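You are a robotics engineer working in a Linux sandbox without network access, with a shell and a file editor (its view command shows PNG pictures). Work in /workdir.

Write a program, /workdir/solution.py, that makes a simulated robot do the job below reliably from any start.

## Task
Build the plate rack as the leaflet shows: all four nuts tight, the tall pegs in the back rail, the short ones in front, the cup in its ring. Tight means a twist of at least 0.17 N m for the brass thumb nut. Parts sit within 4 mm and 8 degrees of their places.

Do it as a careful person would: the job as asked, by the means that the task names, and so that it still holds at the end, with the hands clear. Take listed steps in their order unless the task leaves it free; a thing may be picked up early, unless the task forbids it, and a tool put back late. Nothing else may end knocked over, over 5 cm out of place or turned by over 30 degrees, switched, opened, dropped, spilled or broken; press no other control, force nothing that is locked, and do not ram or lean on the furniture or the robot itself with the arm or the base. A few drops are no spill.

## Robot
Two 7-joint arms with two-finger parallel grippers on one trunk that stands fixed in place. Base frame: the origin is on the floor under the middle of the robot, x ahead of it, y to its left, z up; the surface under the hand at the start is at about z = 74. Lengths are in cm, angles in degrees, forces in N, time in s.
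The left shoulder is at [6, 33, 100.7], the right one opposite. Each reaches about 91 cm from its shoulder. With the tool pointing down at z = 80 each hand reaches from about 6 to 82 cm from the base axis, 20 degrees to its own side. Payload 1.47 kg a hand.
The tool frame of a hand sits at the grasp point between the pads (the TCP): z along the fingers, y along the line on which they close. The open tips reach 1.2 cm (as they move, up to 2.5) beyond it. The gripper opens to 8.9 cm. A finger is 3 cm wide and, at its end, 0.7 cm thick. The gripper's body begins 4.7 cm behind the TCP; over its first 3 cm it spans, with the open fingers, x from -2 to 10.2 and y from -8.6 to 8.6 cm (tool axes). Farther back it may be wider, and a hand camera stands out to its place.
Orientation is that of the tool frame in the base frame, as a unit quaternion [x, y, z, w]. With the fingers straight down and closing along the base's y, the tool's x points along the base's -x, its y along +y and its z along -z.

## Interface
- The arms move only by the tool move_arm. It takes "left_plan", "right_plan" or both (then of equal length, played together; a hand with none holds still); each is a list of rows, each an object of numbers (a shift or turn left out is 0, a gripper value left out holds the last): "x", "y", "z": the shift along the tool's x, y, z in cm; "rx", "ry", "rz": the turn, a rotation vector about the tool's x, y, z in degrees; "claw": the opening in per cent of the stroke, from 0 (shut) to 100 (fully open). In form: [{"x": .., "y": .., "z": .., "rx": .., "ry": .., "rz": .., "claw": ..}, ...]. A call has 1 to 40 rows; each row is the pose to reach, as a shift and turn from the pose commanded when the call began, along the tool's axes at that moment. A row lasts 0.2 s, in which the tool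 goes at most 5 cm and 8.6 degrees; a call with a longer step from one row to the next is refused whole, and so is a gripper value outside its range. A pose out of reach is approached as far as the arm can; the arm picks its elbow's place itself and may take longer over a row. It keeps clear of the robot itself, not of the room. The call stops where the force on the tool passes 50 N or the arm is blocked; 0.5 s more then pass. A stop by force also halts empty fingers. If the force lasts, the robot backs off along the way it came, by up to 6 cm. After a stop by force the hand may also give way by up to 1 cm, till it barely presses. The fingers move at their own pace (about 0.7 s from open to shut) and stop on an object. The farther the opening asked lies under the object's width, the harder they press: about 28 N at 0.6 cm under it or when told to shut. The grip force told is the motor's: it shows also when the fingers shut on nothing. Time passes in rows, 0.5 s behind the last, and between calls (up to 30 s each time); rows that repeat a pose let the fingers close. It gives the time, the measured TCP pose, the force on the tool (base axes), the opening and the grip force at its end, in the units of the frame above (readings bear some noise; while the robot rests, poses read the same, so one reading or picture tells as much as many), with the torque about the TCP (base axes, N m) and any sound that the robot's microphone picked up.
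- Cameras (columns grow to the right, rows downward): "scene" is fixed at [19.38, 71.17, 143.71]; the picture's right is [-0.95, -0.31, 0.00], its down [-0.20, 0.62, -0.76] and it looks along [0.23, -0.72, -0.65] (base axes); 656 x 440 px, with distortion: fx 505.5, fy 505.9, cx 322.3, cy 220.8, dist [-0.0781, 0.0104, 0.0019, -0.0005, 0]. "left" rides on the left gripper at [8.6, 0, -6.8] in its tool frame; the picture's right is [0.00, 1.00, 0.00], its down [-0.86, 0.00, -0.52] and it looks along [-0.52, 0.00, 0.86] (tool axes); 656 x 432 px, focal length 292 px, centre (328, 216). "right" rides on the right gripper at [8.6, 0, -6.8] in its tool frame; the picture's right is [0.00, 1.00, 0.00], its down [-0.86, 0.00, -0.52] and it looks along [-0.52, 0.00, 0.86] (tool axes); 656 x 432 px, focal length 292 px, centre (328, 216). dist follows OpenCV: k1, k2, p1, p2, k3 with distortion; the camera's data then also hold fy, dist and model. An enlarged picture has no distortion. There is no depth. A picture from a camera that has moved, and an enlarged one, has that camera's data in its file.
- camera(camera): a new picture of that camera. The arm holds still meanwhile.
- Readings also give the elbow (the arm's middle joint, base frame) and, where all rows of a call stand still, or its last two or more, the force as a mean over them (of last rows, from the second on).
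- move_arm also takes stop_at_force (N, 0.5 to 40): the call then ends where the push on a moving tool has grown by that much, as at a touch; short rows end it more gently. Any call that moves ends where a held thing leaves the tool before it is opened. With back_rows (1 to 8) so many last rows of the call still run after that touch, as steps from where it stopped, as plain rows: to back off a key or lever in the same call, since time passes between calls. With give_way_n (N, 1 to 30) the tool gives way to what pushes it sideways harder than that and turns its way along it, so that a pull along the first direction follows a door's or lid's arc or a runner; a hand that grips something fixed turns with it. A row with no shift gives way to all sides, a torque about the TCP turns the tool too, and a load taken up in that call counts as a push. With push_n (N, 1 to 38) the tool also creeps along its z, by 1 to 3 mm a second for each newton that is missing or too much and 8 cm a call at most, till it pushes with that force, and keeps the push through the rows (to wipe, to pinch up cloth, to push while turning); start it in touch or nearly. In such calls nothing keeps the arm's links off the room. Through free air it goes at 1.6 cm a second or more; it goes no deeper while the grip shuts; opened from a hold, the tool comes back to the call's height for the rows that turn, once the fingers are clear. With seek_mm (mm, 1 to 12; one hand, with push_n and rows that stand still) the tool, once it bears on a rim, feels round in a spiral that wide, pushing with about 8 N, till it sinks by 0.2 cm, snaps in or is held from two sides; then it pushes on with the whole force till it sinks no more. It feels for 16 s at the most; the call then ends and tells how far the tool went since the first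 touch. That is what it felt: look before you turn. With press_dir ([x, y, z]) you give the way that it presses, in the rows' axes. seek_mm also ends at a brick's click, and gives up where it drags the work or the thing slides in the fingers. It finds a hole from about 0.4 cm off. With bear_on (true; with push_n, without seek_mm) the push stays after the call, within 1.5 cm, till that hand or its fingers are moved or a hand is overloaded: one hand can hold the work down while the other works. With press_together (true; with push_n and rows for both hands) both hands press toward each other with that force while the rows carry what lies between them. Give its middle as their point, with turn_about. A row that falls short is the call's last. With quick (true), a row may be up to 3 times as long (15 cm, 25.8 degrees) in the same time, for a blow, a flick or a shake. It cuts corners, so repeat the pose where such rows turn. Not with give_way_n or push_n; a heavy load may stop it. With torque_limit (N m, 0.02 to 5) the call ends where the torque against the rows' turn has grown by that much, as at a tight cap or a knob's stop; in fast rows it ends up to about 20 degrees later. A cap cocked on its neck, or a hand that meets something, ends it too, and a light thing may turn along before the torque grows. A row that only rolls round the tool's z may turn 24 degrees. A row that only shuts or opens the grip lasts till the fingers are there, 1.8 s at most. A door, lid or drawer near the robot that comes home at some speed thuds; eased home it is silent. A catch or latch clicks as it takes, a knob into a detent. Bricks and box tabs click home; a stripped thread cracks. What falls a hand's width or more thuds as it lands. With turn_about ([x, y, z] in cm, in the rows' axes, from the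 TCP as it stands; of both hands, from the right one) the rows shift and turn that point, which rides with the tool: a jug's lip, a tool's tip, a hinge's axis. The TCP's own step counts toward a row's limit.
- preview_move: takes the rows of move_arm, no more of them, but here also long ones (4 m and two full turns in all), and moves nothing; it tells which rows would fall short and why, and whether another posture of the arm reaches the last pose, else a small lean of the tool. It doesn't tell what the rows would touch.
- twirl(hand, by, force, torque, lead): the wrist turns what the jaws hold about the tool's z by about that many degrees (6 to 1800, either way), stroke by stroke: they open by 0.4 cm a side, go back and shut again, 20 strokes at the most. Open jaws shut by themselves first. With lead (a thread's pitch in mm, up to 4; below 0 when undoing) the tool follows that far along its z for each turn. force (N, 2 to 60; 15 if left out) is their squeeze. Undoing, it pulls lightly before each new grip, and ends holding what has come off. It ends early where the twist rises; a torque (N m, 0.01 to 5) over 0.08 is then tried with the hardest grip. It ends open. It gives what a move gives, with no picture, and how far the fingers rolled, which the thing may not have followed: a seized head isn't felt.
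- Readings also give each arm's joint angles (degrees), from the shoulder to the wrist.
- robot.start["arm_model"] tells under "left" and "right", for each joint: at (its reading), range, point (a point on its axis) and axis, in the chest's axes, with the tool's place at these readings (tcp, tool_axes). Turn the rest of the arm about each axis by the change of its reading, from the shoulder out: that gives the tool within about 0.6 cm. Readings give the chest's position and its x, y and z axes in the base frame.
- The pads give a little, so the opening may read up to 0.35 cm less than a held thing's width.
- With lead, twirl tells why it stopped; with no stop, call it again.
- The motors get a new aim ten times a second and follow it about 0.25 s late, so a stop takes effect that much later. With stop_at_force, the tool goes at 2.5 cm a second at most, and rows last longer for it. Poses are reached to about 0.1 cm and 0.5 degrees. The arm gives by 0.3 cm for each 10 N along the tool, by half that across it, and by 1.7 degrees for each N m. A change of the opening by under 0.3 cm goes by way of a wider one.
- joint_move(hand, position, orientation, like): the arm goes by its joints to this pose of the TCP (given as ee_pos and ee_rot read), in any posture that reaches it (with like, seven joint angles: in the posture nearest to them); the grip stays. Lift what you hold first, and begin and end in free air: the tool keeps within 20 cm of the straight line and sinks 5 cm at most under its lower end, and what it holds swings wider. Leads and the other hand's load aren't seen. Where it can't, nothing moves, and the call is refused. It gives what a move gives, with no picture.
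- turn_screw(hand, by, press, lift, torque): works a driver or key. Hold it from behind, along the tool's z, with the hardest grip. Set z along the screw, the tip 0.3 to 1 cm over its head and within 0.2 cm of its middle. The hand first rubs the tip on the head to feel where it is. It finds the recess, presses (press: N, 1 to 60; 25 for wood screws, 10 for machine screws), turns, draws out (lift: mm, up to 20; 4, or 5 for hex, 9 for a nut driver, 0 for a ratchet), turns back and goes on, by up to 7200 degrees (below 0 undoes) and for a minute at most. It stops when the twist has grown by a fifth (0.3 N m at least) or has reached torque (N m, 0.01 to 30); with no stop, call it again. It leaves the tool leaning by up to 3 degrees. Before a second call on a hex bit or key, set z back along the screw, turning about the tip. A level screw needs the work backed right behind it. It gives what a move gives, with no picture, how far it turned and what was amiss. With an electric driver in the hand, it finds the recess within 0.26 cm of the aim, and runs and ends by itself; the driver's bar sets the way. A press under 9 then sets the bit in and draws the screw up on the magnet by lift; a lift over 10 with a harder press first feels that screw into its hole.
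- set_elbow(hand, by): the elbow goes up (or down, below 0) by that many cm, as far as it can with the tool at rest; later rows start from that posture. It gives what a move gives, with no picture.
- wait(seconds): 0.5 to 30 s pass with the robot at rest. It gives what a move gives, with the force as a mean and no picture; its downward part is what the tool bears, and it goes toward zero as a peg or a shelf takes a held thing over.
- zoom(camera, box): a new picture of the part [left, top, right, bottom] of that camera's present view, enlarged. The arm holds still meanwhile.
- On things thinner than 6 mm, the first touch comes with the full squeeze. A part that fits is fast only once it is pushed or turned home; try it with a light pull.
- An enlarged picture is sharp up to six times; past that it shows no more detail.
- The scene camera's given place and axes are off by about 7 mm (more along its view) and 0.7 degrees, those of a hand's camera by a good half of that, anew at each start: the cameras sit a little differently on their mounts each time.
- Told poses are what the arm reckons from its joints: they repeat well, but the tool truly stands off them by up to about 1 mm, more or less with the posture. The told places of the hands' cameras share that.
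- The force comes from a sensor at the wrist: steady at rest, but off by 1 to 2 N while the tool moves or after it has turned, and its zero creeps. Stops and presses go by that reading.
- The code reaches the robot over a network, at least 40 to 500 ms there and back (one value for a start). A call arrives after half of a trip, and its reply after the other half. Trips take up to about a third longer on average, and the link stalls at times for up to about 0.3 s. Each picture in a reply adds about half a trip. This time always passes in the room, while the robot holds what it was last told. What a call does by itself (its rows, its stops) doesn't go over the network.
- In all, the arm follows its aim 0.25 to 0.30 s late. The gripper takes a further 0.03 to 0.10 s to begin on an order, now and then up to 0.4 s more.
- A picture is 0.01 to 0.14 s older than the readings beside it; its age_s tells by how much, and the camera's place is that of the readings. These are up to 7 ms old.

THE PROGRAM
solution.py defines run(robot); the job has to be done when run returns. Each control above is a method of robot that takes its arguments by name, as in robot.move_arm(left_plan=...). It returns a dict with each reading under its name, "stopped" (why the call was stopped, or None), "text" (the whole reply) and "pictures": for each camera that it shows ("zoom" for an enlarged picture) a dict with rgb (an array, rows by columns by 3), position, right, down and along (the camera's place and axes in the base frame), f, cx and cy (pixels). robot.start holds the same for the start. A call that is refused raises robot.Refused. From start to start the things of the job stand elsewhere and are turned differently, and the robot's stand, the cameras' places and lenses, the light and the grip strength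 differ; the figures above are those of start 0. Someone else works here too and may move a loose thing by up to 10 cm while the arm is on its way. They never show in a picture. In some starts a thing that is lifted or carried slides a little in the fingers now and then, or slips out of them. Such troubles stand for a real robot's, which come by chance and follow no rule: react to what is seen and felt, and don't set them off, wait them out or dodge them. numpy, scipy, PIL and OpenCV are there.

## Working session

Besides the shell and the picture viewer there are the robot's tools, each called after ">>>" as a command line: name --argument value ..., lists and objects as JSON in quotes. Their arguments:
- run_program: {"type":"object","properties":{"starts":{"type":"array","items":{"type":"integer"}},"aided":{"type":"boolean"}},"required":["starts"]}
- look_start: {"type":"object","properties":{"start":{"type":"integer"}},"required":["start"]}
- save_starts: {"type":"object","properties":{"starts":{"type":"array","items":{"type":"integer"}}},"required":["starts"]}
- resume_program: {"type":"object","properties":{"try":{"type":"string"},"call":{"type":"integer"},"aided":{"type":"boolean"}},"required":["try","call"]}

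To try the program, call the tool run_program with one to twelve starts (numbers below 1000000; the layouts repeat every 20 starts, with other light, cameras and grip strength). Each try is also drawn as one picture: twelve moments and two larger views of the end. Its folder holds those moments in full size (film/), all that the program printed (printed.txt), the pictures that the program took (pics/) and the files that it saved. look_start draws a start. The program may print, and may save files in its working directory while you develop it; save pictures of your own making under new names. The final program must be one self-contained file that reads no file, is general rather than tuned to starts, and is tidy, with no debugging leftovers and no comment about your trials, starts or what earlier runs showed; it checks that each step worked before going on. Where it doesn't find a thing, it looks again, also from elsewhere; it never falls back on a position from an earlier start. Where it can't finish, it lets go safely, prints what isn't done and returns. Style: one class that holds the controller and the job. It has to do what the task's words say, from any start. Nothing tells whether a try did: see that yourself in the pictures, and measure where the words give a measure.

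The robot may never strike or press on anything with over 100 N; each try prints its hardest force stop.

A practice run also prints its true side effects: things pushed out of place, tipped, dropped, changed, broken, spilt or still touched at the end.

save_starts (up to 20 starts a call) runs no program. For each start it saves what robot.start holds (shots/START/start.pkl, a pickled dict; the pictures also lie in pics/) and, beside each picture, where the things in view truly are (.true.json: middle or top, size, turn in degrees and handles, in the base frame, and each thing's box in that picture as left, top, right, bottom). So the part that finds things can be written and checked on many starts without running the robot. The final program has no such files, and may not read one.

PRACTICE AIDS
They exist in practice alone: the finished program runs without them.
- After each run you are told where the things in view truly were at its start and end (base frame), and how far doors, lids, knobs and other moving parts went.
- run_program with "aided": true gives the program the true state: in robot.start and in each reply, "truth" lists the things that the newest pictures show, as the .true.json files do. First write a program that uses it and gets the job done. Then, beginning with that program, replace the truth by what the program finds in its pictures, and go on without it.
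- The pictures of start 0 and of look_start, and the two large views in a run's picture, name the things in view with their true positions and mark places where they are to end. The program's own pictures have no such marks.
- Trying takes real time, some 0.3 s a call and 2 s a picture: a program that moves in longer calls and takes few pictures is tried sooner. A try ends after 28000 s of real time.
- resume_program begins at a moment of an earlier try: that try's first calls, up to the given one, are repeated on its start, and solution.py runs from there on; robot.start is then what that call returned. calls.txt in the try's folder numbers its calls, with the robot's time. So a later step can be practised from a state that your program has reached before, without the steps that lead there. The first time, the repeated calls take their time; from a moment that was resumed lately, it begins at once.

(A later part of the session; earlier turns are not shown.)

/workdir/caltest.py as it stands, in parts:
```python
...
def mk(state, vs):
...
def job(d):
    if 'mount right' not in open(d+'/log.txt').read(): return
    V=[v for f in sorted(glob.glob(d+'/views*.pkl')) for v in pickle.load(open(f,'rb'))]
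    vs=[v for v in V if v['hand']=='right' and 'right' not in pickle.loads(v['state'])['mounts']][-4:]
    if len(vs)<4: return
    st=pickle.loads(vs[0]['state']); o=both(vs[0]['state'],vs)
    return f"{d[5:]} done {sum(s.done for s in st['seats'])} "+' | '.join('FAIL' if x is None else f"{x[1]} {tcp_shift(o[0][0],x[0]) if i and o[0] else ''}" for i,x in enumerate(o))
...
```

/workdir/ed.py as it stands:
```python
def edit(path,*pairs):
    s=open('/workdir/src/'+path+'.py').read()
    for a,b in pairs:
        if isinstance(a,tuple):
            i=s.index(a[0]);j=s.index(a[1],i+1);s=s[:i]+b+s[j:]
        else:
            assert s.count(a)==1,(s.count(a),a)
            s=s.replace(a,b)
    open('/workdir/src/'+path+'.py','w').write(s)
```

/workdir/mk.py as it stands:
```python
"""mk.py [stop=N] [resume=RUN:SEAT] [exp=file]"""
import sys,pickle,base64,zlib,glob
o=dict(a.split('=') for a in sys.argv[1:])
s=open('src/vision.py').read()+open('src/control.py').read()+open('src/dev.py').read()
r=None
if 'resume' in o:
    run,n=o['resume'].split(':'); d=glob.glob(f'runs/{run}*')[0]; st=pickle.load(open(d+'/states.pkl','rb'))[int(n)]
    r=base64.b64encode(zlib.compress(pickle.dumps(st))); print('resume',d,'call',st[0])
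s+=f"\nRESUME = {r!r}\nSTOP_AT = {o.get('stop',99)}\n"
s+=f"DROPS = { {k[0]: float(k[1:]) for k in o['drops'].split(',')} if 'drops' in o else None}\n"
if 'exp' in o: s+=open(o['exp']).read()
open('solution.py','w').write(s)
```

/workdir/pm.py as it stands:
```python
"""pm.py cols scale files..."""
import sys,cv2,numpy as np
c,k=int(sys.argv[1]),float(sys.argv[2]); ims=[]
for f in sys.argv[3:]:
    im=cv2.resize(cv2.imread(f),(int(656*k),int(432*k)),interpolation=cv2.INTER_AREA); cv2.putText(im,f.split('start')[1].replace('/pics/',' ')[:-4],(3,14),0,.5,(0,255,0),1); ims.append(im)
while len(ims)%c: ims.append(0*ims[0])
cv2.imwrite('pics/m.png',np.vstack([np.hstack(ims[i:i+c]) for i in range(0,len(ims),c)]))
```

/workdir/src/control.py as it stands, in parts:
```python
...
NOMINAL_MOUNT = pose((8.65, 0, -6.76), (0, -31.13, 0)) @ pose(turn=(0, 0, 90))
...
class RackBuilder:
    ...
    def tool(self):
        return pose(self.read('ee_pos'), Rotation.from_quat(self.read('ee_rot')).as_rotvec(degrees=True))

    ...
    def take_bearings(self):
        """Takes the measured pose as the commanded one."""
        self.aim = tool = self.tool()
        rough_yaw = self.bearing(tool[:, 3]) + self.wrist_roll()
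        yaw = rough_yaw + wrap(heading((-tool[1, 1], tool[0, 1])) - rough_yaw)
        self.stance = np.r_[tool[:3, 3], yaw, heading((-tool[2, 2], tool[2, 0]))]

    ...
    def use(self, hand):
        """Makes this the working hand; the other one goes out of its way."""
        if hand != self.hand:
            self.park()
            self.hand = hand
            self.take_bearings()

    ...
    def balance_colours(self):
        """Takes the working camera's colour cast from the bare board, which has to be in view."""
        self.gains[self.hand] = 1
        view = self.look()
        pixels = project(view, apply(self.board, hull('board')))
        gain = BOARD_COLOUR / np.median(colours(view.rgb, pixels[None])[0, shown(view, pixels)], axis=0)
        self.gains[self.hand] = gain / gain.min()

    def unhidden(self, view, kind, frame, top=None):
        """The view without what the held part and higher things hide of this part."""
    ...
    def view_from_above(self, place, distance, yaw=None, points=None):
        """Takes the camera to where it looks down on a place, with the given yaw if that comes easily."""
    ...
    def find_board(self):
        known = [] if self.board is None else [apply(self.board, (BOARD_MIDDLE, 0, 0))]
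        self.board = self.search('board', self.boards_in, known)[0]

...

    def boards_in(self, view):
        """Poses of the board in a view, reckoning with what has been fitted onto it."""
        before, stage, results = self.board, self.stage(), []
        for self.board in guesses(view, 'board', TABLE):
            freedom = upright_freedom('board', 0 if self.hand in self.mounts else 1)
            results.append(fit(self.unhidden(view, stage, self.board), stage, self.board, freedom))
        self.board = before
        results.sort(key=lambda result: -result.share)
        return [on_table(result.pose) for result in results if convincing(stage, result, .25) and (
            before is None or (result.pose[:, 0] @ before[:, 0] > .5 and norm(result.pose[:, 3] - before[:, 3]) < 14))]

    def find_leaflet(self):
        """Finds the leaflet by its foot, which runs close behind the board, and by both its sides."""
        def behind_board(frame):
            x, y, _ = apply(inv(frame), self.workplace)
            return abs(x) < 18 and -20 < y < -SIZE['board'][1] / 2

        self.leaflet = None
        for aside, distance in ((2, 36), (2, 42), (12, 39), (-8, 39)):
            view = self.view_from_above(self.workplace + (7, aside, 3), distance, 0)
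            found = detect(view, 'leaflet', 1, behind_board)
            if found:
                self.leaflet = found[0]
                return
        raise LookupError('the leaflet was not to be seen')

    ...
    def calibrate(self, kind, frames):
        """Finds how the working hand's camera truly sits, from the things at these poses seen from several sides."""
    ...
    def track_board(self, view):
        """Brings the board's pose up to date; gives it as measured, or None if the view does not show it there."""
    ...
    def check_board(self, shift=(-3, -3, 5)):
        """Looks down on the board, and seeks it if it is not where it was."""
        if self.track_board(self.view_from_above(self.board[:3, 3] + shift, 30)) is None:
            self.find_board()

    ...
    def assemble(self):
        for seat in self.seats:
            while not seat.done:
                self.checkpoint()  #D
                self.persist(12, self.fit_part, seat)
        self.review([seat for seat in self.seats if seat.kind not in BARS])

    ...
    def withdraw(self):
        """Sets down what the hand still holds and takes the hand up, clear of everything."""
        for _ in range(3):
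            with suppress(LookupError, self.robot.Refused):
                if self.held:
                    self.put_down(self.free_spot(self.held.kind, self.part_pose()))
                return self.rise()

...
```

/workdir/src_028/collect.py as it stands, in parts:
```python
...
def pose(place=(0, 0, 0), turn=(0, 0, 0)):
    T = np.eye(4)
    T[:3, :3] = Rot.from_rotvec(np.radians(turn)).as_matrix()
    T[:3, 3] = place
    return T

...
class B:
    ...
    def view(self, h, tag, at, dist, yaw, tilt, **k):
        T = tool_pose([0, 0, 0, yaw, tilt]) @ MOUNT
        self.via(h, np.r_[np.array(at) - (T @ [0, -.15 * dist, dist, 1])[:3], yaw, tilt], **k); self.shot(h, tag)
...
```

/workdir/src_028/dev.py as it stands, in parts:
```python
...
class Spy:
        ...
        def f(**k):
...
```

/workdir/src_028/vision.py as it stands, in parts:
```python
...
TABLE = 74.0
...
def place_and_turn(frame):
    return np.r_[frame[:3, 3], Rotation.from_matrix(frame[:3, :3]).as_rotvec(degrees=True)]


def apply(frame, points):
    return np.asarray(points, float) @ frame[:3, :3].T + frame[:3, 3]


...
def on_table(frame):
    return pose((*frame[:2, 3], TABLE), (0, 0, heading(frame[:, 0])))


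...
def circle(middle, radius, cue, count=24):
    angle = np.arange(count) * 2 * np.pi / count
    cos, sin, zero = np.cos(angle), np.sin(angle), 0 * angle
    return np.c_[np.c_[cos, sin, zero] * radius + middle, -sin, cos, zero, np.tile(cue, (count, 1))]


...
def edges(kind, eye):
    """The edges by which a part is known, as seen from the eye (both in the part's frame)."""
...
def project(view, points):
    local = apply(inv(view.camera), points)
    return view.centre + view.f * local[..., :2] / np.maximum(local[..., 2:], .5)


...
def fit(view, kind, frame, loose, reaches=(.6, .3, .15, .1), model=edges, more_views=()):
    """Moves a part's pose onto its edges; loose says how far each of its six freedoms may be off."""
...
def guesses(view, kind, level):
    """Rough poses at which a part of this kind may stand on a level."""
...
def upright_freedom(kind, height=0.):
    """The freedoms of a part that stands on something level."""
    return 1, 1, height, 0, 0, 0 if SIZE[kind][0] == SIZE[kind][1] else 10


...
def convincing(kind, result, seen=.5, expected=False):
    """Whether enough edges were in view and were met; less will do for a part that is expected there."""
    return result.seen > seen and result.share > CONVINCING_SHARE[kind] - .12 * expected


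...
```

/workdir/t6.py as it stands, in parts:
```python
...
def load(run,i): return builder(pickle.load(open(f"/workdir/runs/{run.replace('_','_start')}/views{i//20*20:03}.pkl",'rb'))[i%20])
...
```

View /workdir/runs/033_start188/film.png

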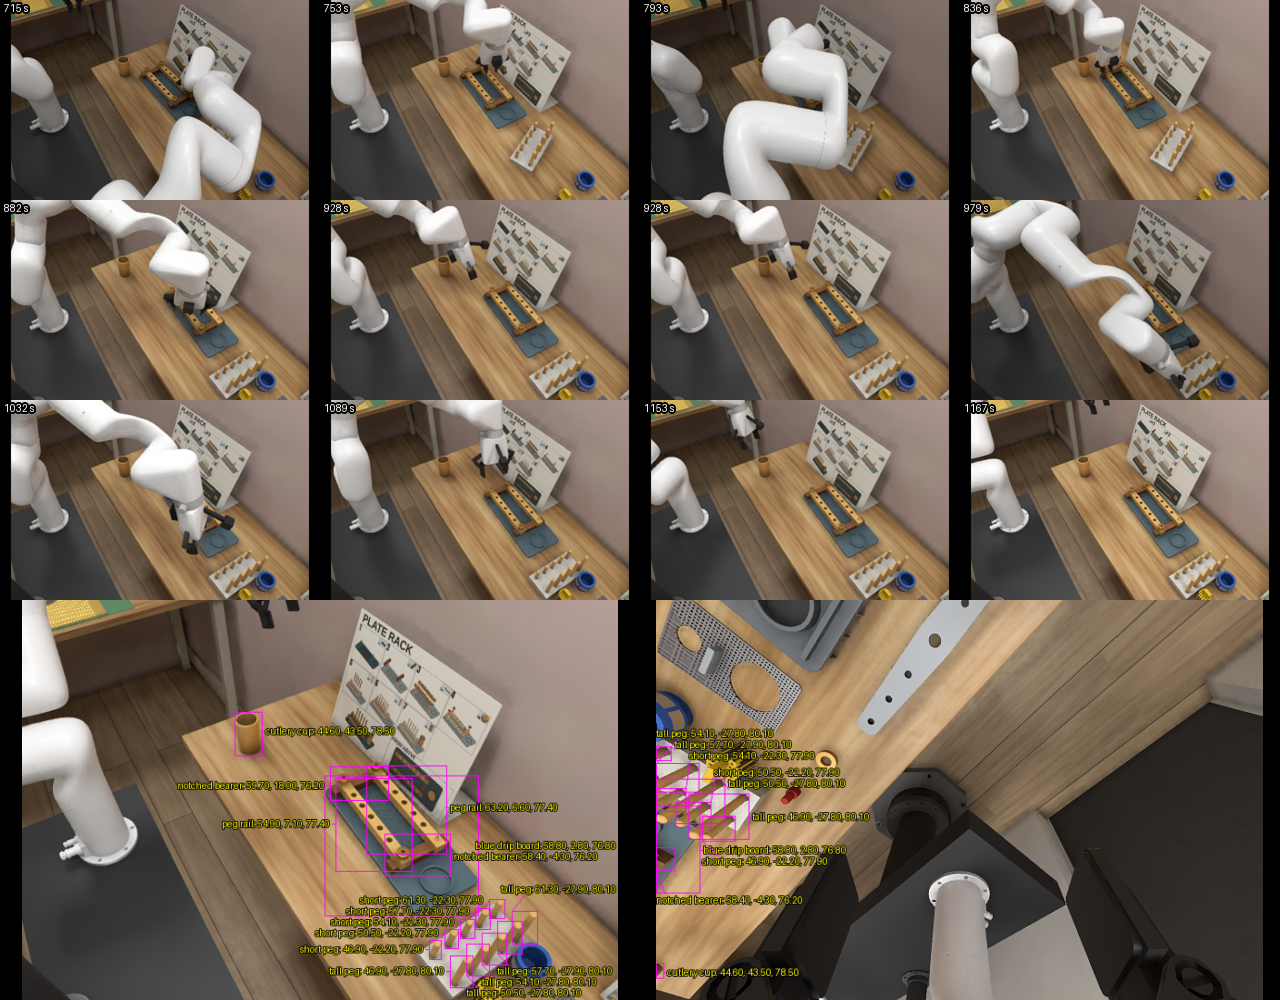

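```bash
cd /workdir && cat > ov.py <<'E'
from caltest import *
d='runs/033_start188'
V=[v for f in sorted(glob.glob(d+'/views*.pkl')) for v in pickle.load(open(f,'rb'))]; ims=[]
for i in (0,7,8,9,11,12):
    v=V[i]; b=mk(v['state'],[v]); view=b.view_from_above(); view.camera=view.tool@b.mounts.get(b.hand,NOMINAL_MOUNT)
    print(i,b.hand,place_and_turn(b.board),[place_and_turn(g)[[0,1,5]] for g in guesses(view,'board',TABLE)], v['age_s'] if 'age_s' in v else None)
    im=view.rgb[...,::-1].astype(np.uint8).copy()
    for p in project(view,apply(b.board,np.vstack(edges('frame',np.array([0,0,30.])))[:,:3])): cv2.circle(im,tuple(np.int32(p.round())),1,(0,0,255),-1)
    cv2.putText(im,str(i),(4,22),0,.8,(0,255,0),2); ims.append(im)
cv2.imwrite('pics/m.png',np.vstack([np.hstack(ims[:3]),np.hstack(ims[3:])]))
E
python3 ov.py
```

```text
0 right [ 57.2  24.5  74.    0.    0.  -87.5] [array([55.87, 13.1 , 87.  ]), array([ 56.29,  21.09, -93.  ]), array([56.08, 27.09, 90.  ]), array([ 56.08,  35.09, -90.  ]), array([51.67, 13.1 , 87.  ]), array([ 52.09,  21.09, -93.  ]), array([52.37, 27.1 , 87.  ]), array([ 52.79,  35.09, -93.  ])] 0.044
7 left [ 57.2  24.5  74.    0.    0.  -87.5] [array([55.44, 12.08, 87.  ]), array([ 55.86,  20.07, -93.  ]), array([56.  , 22.92, 90.  ]), array([ 56.  ,  30.92, -90.  ]), array([56.14, 20.48, 87.  ]), array([ 56.56,  28.47, -93.  ]), array([55.79, 18.38, 87.  ]), array([ 56.21,  26.37, -93.  ])] 0.053
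8 left [ 57.2  24.5  74.    0.    0.  -87.5] [array([55.45, 12.51, 87.  ]), array([ 55.87,  20.5 , -93.  ]), array([56.01, 27.56, 90.  ]), array([ 56.01,  35.56, -90.  ]), array([55.8 , 16.36, 87.  ]), array([ 56.22,  24.35, -93.  ]), array([55.8 , 18.46, 87.  ]), array([ 56.22,  26.45, -93.  ])] 0.041
9 left [ 57.2  24.5  74.    0.    0.  -87.5] [array([56.31, 12.4 , 90.  ]), array([ 56.31,  20.4 , -90.  ]), array([56.31, 27.45, 90.  ]), array([ 56.31,  35.45, -90.  ]), array([56.31, 20.45, 90.  ]), array([ 56.31,  28.45, -90.  ]), array([52.25, 27.46, 87.  ]), array([ 52.67,  35.45, -93.  ])] 0.048
11 right [ 56.13  20.32  74.    -0.    -0.   -91.68] [array([55.86, 12.54, 87.  ]), array([ 56.28,  20.53, -93.  ]), array([55.86, 16.04, 87.  ]), array([ 56.28,  24.03, -93.  ]), array([55.51,  5.89, 87.  ]), array([ 55.93,  13.88, -93.  ]), array([56.42, 27.58, 90.  ]), array([ 56.42,  35.58, -90.  ])] 0.026
12 right [ 56.15  20.27  74.    -0.    -0.   -92.04] [array([56.04, 15.03, 87.  ]), array([ 56.46,  23.02, -93.  ]), array([55.69, 12.23, 87.  ]), array([ 56.11,  20.22, -93.  ]), array([56.39, 27.28, 87.  ]), array([ 56.81,  35.27, -93.  ]), array([55.34,  2.43, 87.  ]), array([ 55.76,  10.42, -93.  ])] 0.028
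```

View /workdir/pics/m.png

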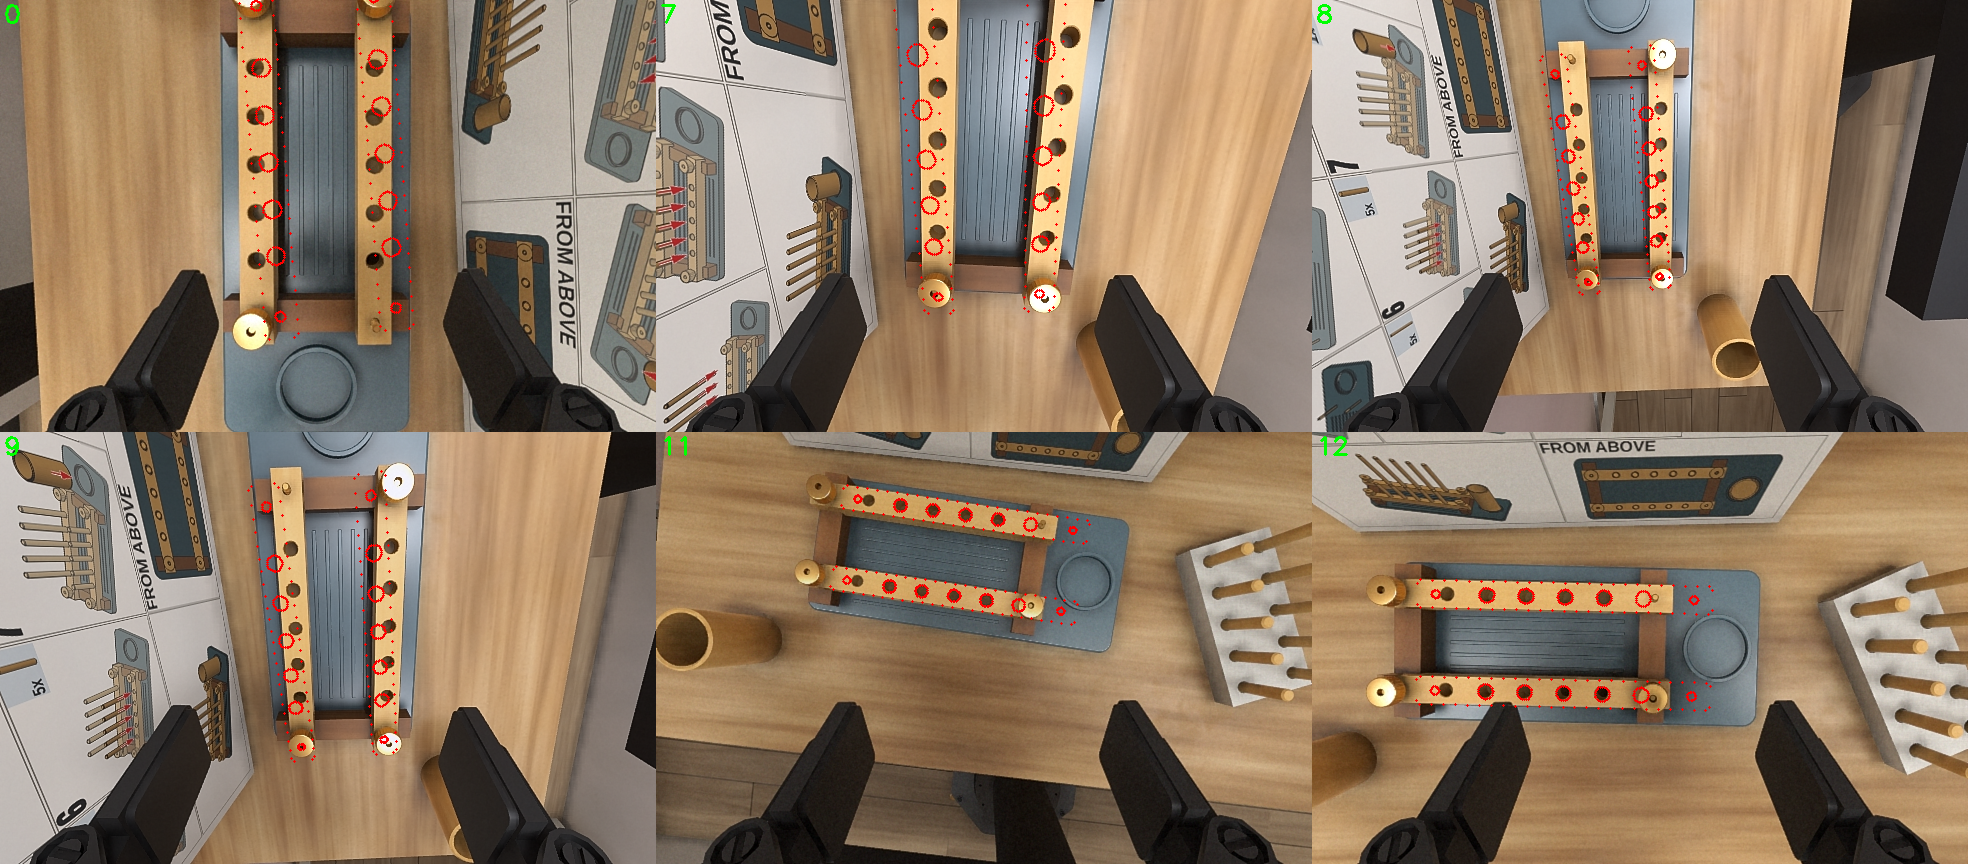

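```bash
cd /workdir && python3 - <<'E'
from ed import edit
edit('control',(("    def boards_in(self, view):","    def find_leaflet"),'''    def boards_in(self, view):
        """Poses of the board in a view, the best first.  Fitted parts hide its ends, so it is then slid lengthwise."""
        before, stage, results = self.board, self.stage(), []
        freedom = upright_freedom('board', 0 if self.hand in self.mounts else 1)
        slides = np.linspace(-9, 9, 25) if any(seat.done for seat in self.seats) else [0]
        for guess, slide in product(guesses(view, 'board', TABLE), slides):
            self.board = guess @ pose((slide, 0, 0))
            if before is None or (guess[:, 0] @ before[:, 0] > .5 and norm(self.board[:, 3] - before[:, 3]) < 14):
                results.append(fit(self.unhidden(view, stage, self.board), stage, self.board, freedom))
        self.board = before
        results.sort(key=lambda result: -result.share)
        return [on_table(result.pose) for result in results if convincing(stage, result, .25)]

'''))
E
cat > boardtest.py <<'E'
from caltest import *
import time
def job(d):
    V=[v for f in sorted(glob.glob(d+'/views*.pkl')) for v in pickle.load(open(f,'rb'))]; out=[]
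    for i,v in enumerate(V):
        if v['tag']!='view_from_above' or v['f']>300: continue
        b=mk(v['state'],[v])
        if b.hand not in b.mounts or b.extent is None or not b.seats[0].done: continue
        view=b.view_from_above(); view.camera=view.tool@b.mounts[b.hand]; view.rgb=np.minimum(view.rgb*b.gains.get(b.hand,1),255).astype(np.float32)
        if norm(view.camera[:2,3]-b.board[:2,3])>(14 if '033' in d else 22): continue
        true=b.board; t=time.time(); f=b.boards_in(view)
        out.append(f"{b.hand[0]}{sum(s.done for s in b.seats)}:"+(f"{place_and_turn(f[0])[[0,1,5]].round(1)}" if f and '033' in d else f"{norm((f[0]-true)[:2,3]):.1f}" if f else 'NONE'))
        if f and norm((f[0]-true)[:2,3])>.5 or not f: out[-1]+=f'(V{i})'
    return d[5:]+' '+' '.join(out)+(f' {time.time()-t:.1f}s' if out else '')
if __name__=='__main__':
    with Pool(2) as p:
        for r in p.map(job,[d for n in sys.argv[1:] for d in sorted(glob.glob(f'runs/{n}_*')) if glob.glob(d+'/views*')],1): print(r)
E
time python3 boardtest.py 033 021 022 026
```

```text
033_start188 l7:[ 56.2  23.7 -91.8](V8) l7:[ 56.2  23.7 -91.7](V9) r7:[ 56.3  23.7 -92. ](V11) r7:[ 56.3  23.7 -92.1](V12) l7:[ 59.1   6.9 -93.3](V20) l7:[ 59.1   6.9 -93.2](V21) l7:[ 59.1   6.9 -93.2] l7:NONE(V52) l7:NONE(V53) l7:[ 59.    6.9 -93.2] 1.7s
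021_start115 l1:0.1 l2:0.2 l19:0.1 2.0s
021_start117 l1:0.2 l2:0.0 l19:0.1 1.8s
021_start119 l1:0.1 l2:0.1 l9:0.1 l19:0.0 2.0s
021_start120 l1:0.1 l2:0.1 l3:NONE(V32) r19:0.0 r19:0.0 2.0s
021_start121 l1:0.1 l2:0.0 l19:0.2 2.0s
021_start122 l1:0.1 l2:0.2 l6:0.2 l19:0.1 2.2s
021_start123 l1:0.2 l2:0.2 l19:0.1 1.8s
021_start124 l1:0.1 l2:0.1 l19:0.3 2.3s
021_start125 l1:0.1 l2:0.1 l3:NONE(V32) l19:0.1 2.1s
021_start126 l1:0.0 l2:0.3 l19:0.1 1.9s
021_start127 l1:0.1 l2:0.1 l3:NONE(V38) r19:0.1 r19:0.0 2.1s
021_start128 l1:0.1 l2:0.0 l19:0.1 1.9s
022_start128 l1:0.1 l2:0.3 l8:0.2 l18:NONE(V129) l19:0.1 1.9s
022_start129 l1:0.0 l2:0.0 l7:0.2 l7:0.1 l14:0.0 l14:0.1 l19:0.1 2.0s
022_start130 l1:0.1 l2:0.1 r15:0.1 r16:0.1 r17:NONE(V124) r17:0.2 r17:0.0 r17:0.0 r17:NONE(V152) r17:NONE(V159) r17:NONE(V160) r17:NONE(V161) r18:0.1 r19:0.1 r19:0.1 1.8s
022_start131 l1:0.2 l2:0.2 l18:0.1 l19:0.0 2.1s
022_start132 l1:0.0 l2:0.0 l3:NONE(V33) l14:0.0 l14:0.1 l18:NONE(V138) l19:0.1 1.9s
022_start134 l1:0.2 l2:0.1 l6:0.1 l11:0.1 l14:0.1 l15:0.1 l16:0.0 2.0s
022_start136 l1:0.1 l2:0.3 l9:0.0 l9:0.0 l9:0.0 l11:0.1 l18:0.1 l19:0.2 1.9s
022_start137 l1:0.0 l2:0.1 l8:0.0 l10:0.1 l10:0.1 l10:NONE(V87) l18:0.1 l19:0.1 1.7s
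022_start140 l1:0.3 l2:0.1 l3:3.9(V38) r10:0.0 r17:0.1 r18:0.1 r18:0.1 r18:0.0 r18:NONE(V162) r18:NONE(V167) r18:0.1 r18:NONE(V172) 0.3s
022_start141 l1:0.1 l2:0.1 l4:NONE(V41) l4:NONE(V44) l4:0.1 l4:NONE(V75) l4:NONE(V76) l4:0.0 l11:0.0 l18:0.0 l18:0.1 l18:NONE(V205) l18:0.0 l18:NONE(V210) l18:NONE(V219) l18:NONE(V220) 1.0s
022_start143 l1:0.1 l2:0.1 l3:NONE(V34) l3:0.1 l12:0.0 l15:0.0 l19:0.1 1.9s
022_start146 l1:0.1 l2:0.1 r12:0.1 l18:NONE(V128) l18:0.0 l18:0.0 l18:NONE(V132) l18:NONE(V134) l18:0.1 l18:0.0 l18:0.0 l18:NONE(V146) 0.3s
026_start159 l1:0.1 l2:0.1 l19:0.1 2.2s
026_start160 l1:0.2 l2:0.1 r19:0.1 r19:0.0 2.0s
026_start161 l1:0.1 l2:0.1 l3:0.1 l19:0.1 2.1s
026_start162 l1:0.1 l2:0.2 l19:0.0 2.0s
026_start163 l1:0.0 l2:0.1 l19:0.2 1.9s
026_start164 l1:0.1 l2:0.1 l19:0.2 1.9s
026_start165 l1:0.0 l2:0.1 l19:0.1 2.0s
026_start166 l1:0.1 l2:0.1 l19:0.0 1.9s
026_start167 l1:0.1 l2:0.0 r19:0.1 r19:0.1 2.0s
026_start168 l1:0.1 l2:0.1 l19:0.1 1.9s
026_start169 l1:0.1 l2:0.1 l19:0.1 1.9s
026_start170 l1:0.1 l2:0.1 l2:4.0(V34) l3:0.8(V41) r19:0.1 r19:0.1 1.9s
real	2m27.252s
user	4m43.924s
sys	0m2.191s
```

```bash
cd /workdir && python3 - <<'E'
from ed import edit
edit('control',
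("self.check_board()  # on","self.find_board()  # on"),
("""            self.check_board(shift)
""","""            if self.track_board(self.view_from_above(self.board[:3, 3] + shift, 30)) is None:
                self.find_board()
"""),
(("    def check_board(","    def seat_in"),""))
E
cat > exp188.py <<'E'
def EXPERIMENT(b):
    b.reading = dict(b.robot.r.start); b.hand = 'right'; b.mounts = {}; b.gains = {}; b.take_bearings()
    stale = b.board = pose((57.2, 24.5, 74), (0, 0, -87.5)); b.loose['nut'] = []
    b.find_board()
    b.calibrate('frame', [b.board]); b.use('left'); b.calibrate('frame', [b.board]); b.find_board(); b.balance_colours(); b.use('right')
    b.mislaid = np.array([61.9, 13.5]); b.board = stale
    try: b.assemble()
    except RuntimeError as e: print(e)
    b.withdraw()
E
python3 mk.py resume=026_start168:7 stop=8 exp=exp188.py
```

```text
resume runs/026_start168 call 347
```

>>> resume_program --try "028_start188" --call 379

```text
start 188: the program ran to its end; ended at 1146 s after 130 calls; force stops 0; side effects: pr nut3 on the floor; picture: runs/034_start188/film.png
truly, at the start (base frame, cm): blue drip board middle [57.4, 20.5, 76.8], turned -87.0 degrees; notched bearer middle [56.9, 42.8, 75.0], turned -81.0 degrees; peg rail middle [35.7, 21.6, 75.0], turned -88.0 degrees; notched bearer middle [55.7, 50.3, 75.0], turned 93.0 degrees; peg rail middle [43.7, 16.7, 75.0], turned -85.0 degrees; short peg middle [59.1, -6.6, 77.9], turned -67.0 degrees; short peg middle [55.8, -8.1, 77.9], turned -67.0 degrees; short peg middle [52.5, -9.5, 77.9], turned -67.0 degrees; short peg middle [49.2, -10.9, 77.9], turned -67.0 degrees; short peg middle [45.9, -12.3, 77.9], turned -67.0 degrees; tall peg middle [61.3, -11.8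, 80.1], turned -67.0 degrees; tall peg middle [58.0, -13.2, 80.1], turned -67.0 degrees; tall peg middle [54.7, -14.6, 80.1], turned -67.0 degrees; tall peg middle [51.4, -16.1, 80.1], turned -67.0 degrees; tall peg middle [48.1, -17.5, 80.1], turned -67.0 degrees; cutlery cup middle [44.6, 43.5, 78.5], turned -97.0 degrees
truly, at the end (base frame, cm): blue drip board middle [56.1, 19.7, 76.8], turned -92.0 degrees; notched bearer middle [55.9, 12.6, 76.2], turned -92.0 degrees; peg rail middle [60.4, 23.6, 77.4], turned -92.0 degrees; notched bearer middle [56.6, 34.9, 76.2], turned 88.0 degrees; peg rail middle [52.1, 23.9, 77.4], turned -92.0 degrees; short peg middle [59.1, -6.6, 77.9], turned -67.0 degrees; short peg middle [55.8, -8.1, 77.9], turned -67.0 degrees; short peg middle [52.5, -9.5, 77.9], turned -67.0 degrees; short peg middle [49.2, -10.9, 77.9], turned -67.0 degrees; short peg middle [45.9, -12.3, 77.9], turned -67.0 degrees; tall peg middle [61.3, -11.8, 80.1], turned -67.0 degrees; tall peg middle [58.0, -13.2, 80.1], turned -67.0 degrees; tall peg middle [54.7, -14.6, 80.1], turned -67.0 degrees; tall peg middle [51.4, -16.1, 80.1], turned -67.0 degrees; tall peg middle [48.1, -17.5, 80.1], turned -67.0 degrees; cutlery cup middle [44.6, 43.5, 78.5], turned -97.0 degrees
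no nut is to be seen
```

```bash
cd /workdir && grep -c THUD runs/034_start188/log.txt; grep -n "THUD\|plan \|TROUBLE" runs/034_start188/log.txt | cut -c1-160; python3 pm.py 3 .8 $(ls runs/034_start188/pics/*_right.png | head -2) $(ls runs/034_start188/film/* | head -1); python3 mk.py
```

```text
0
```

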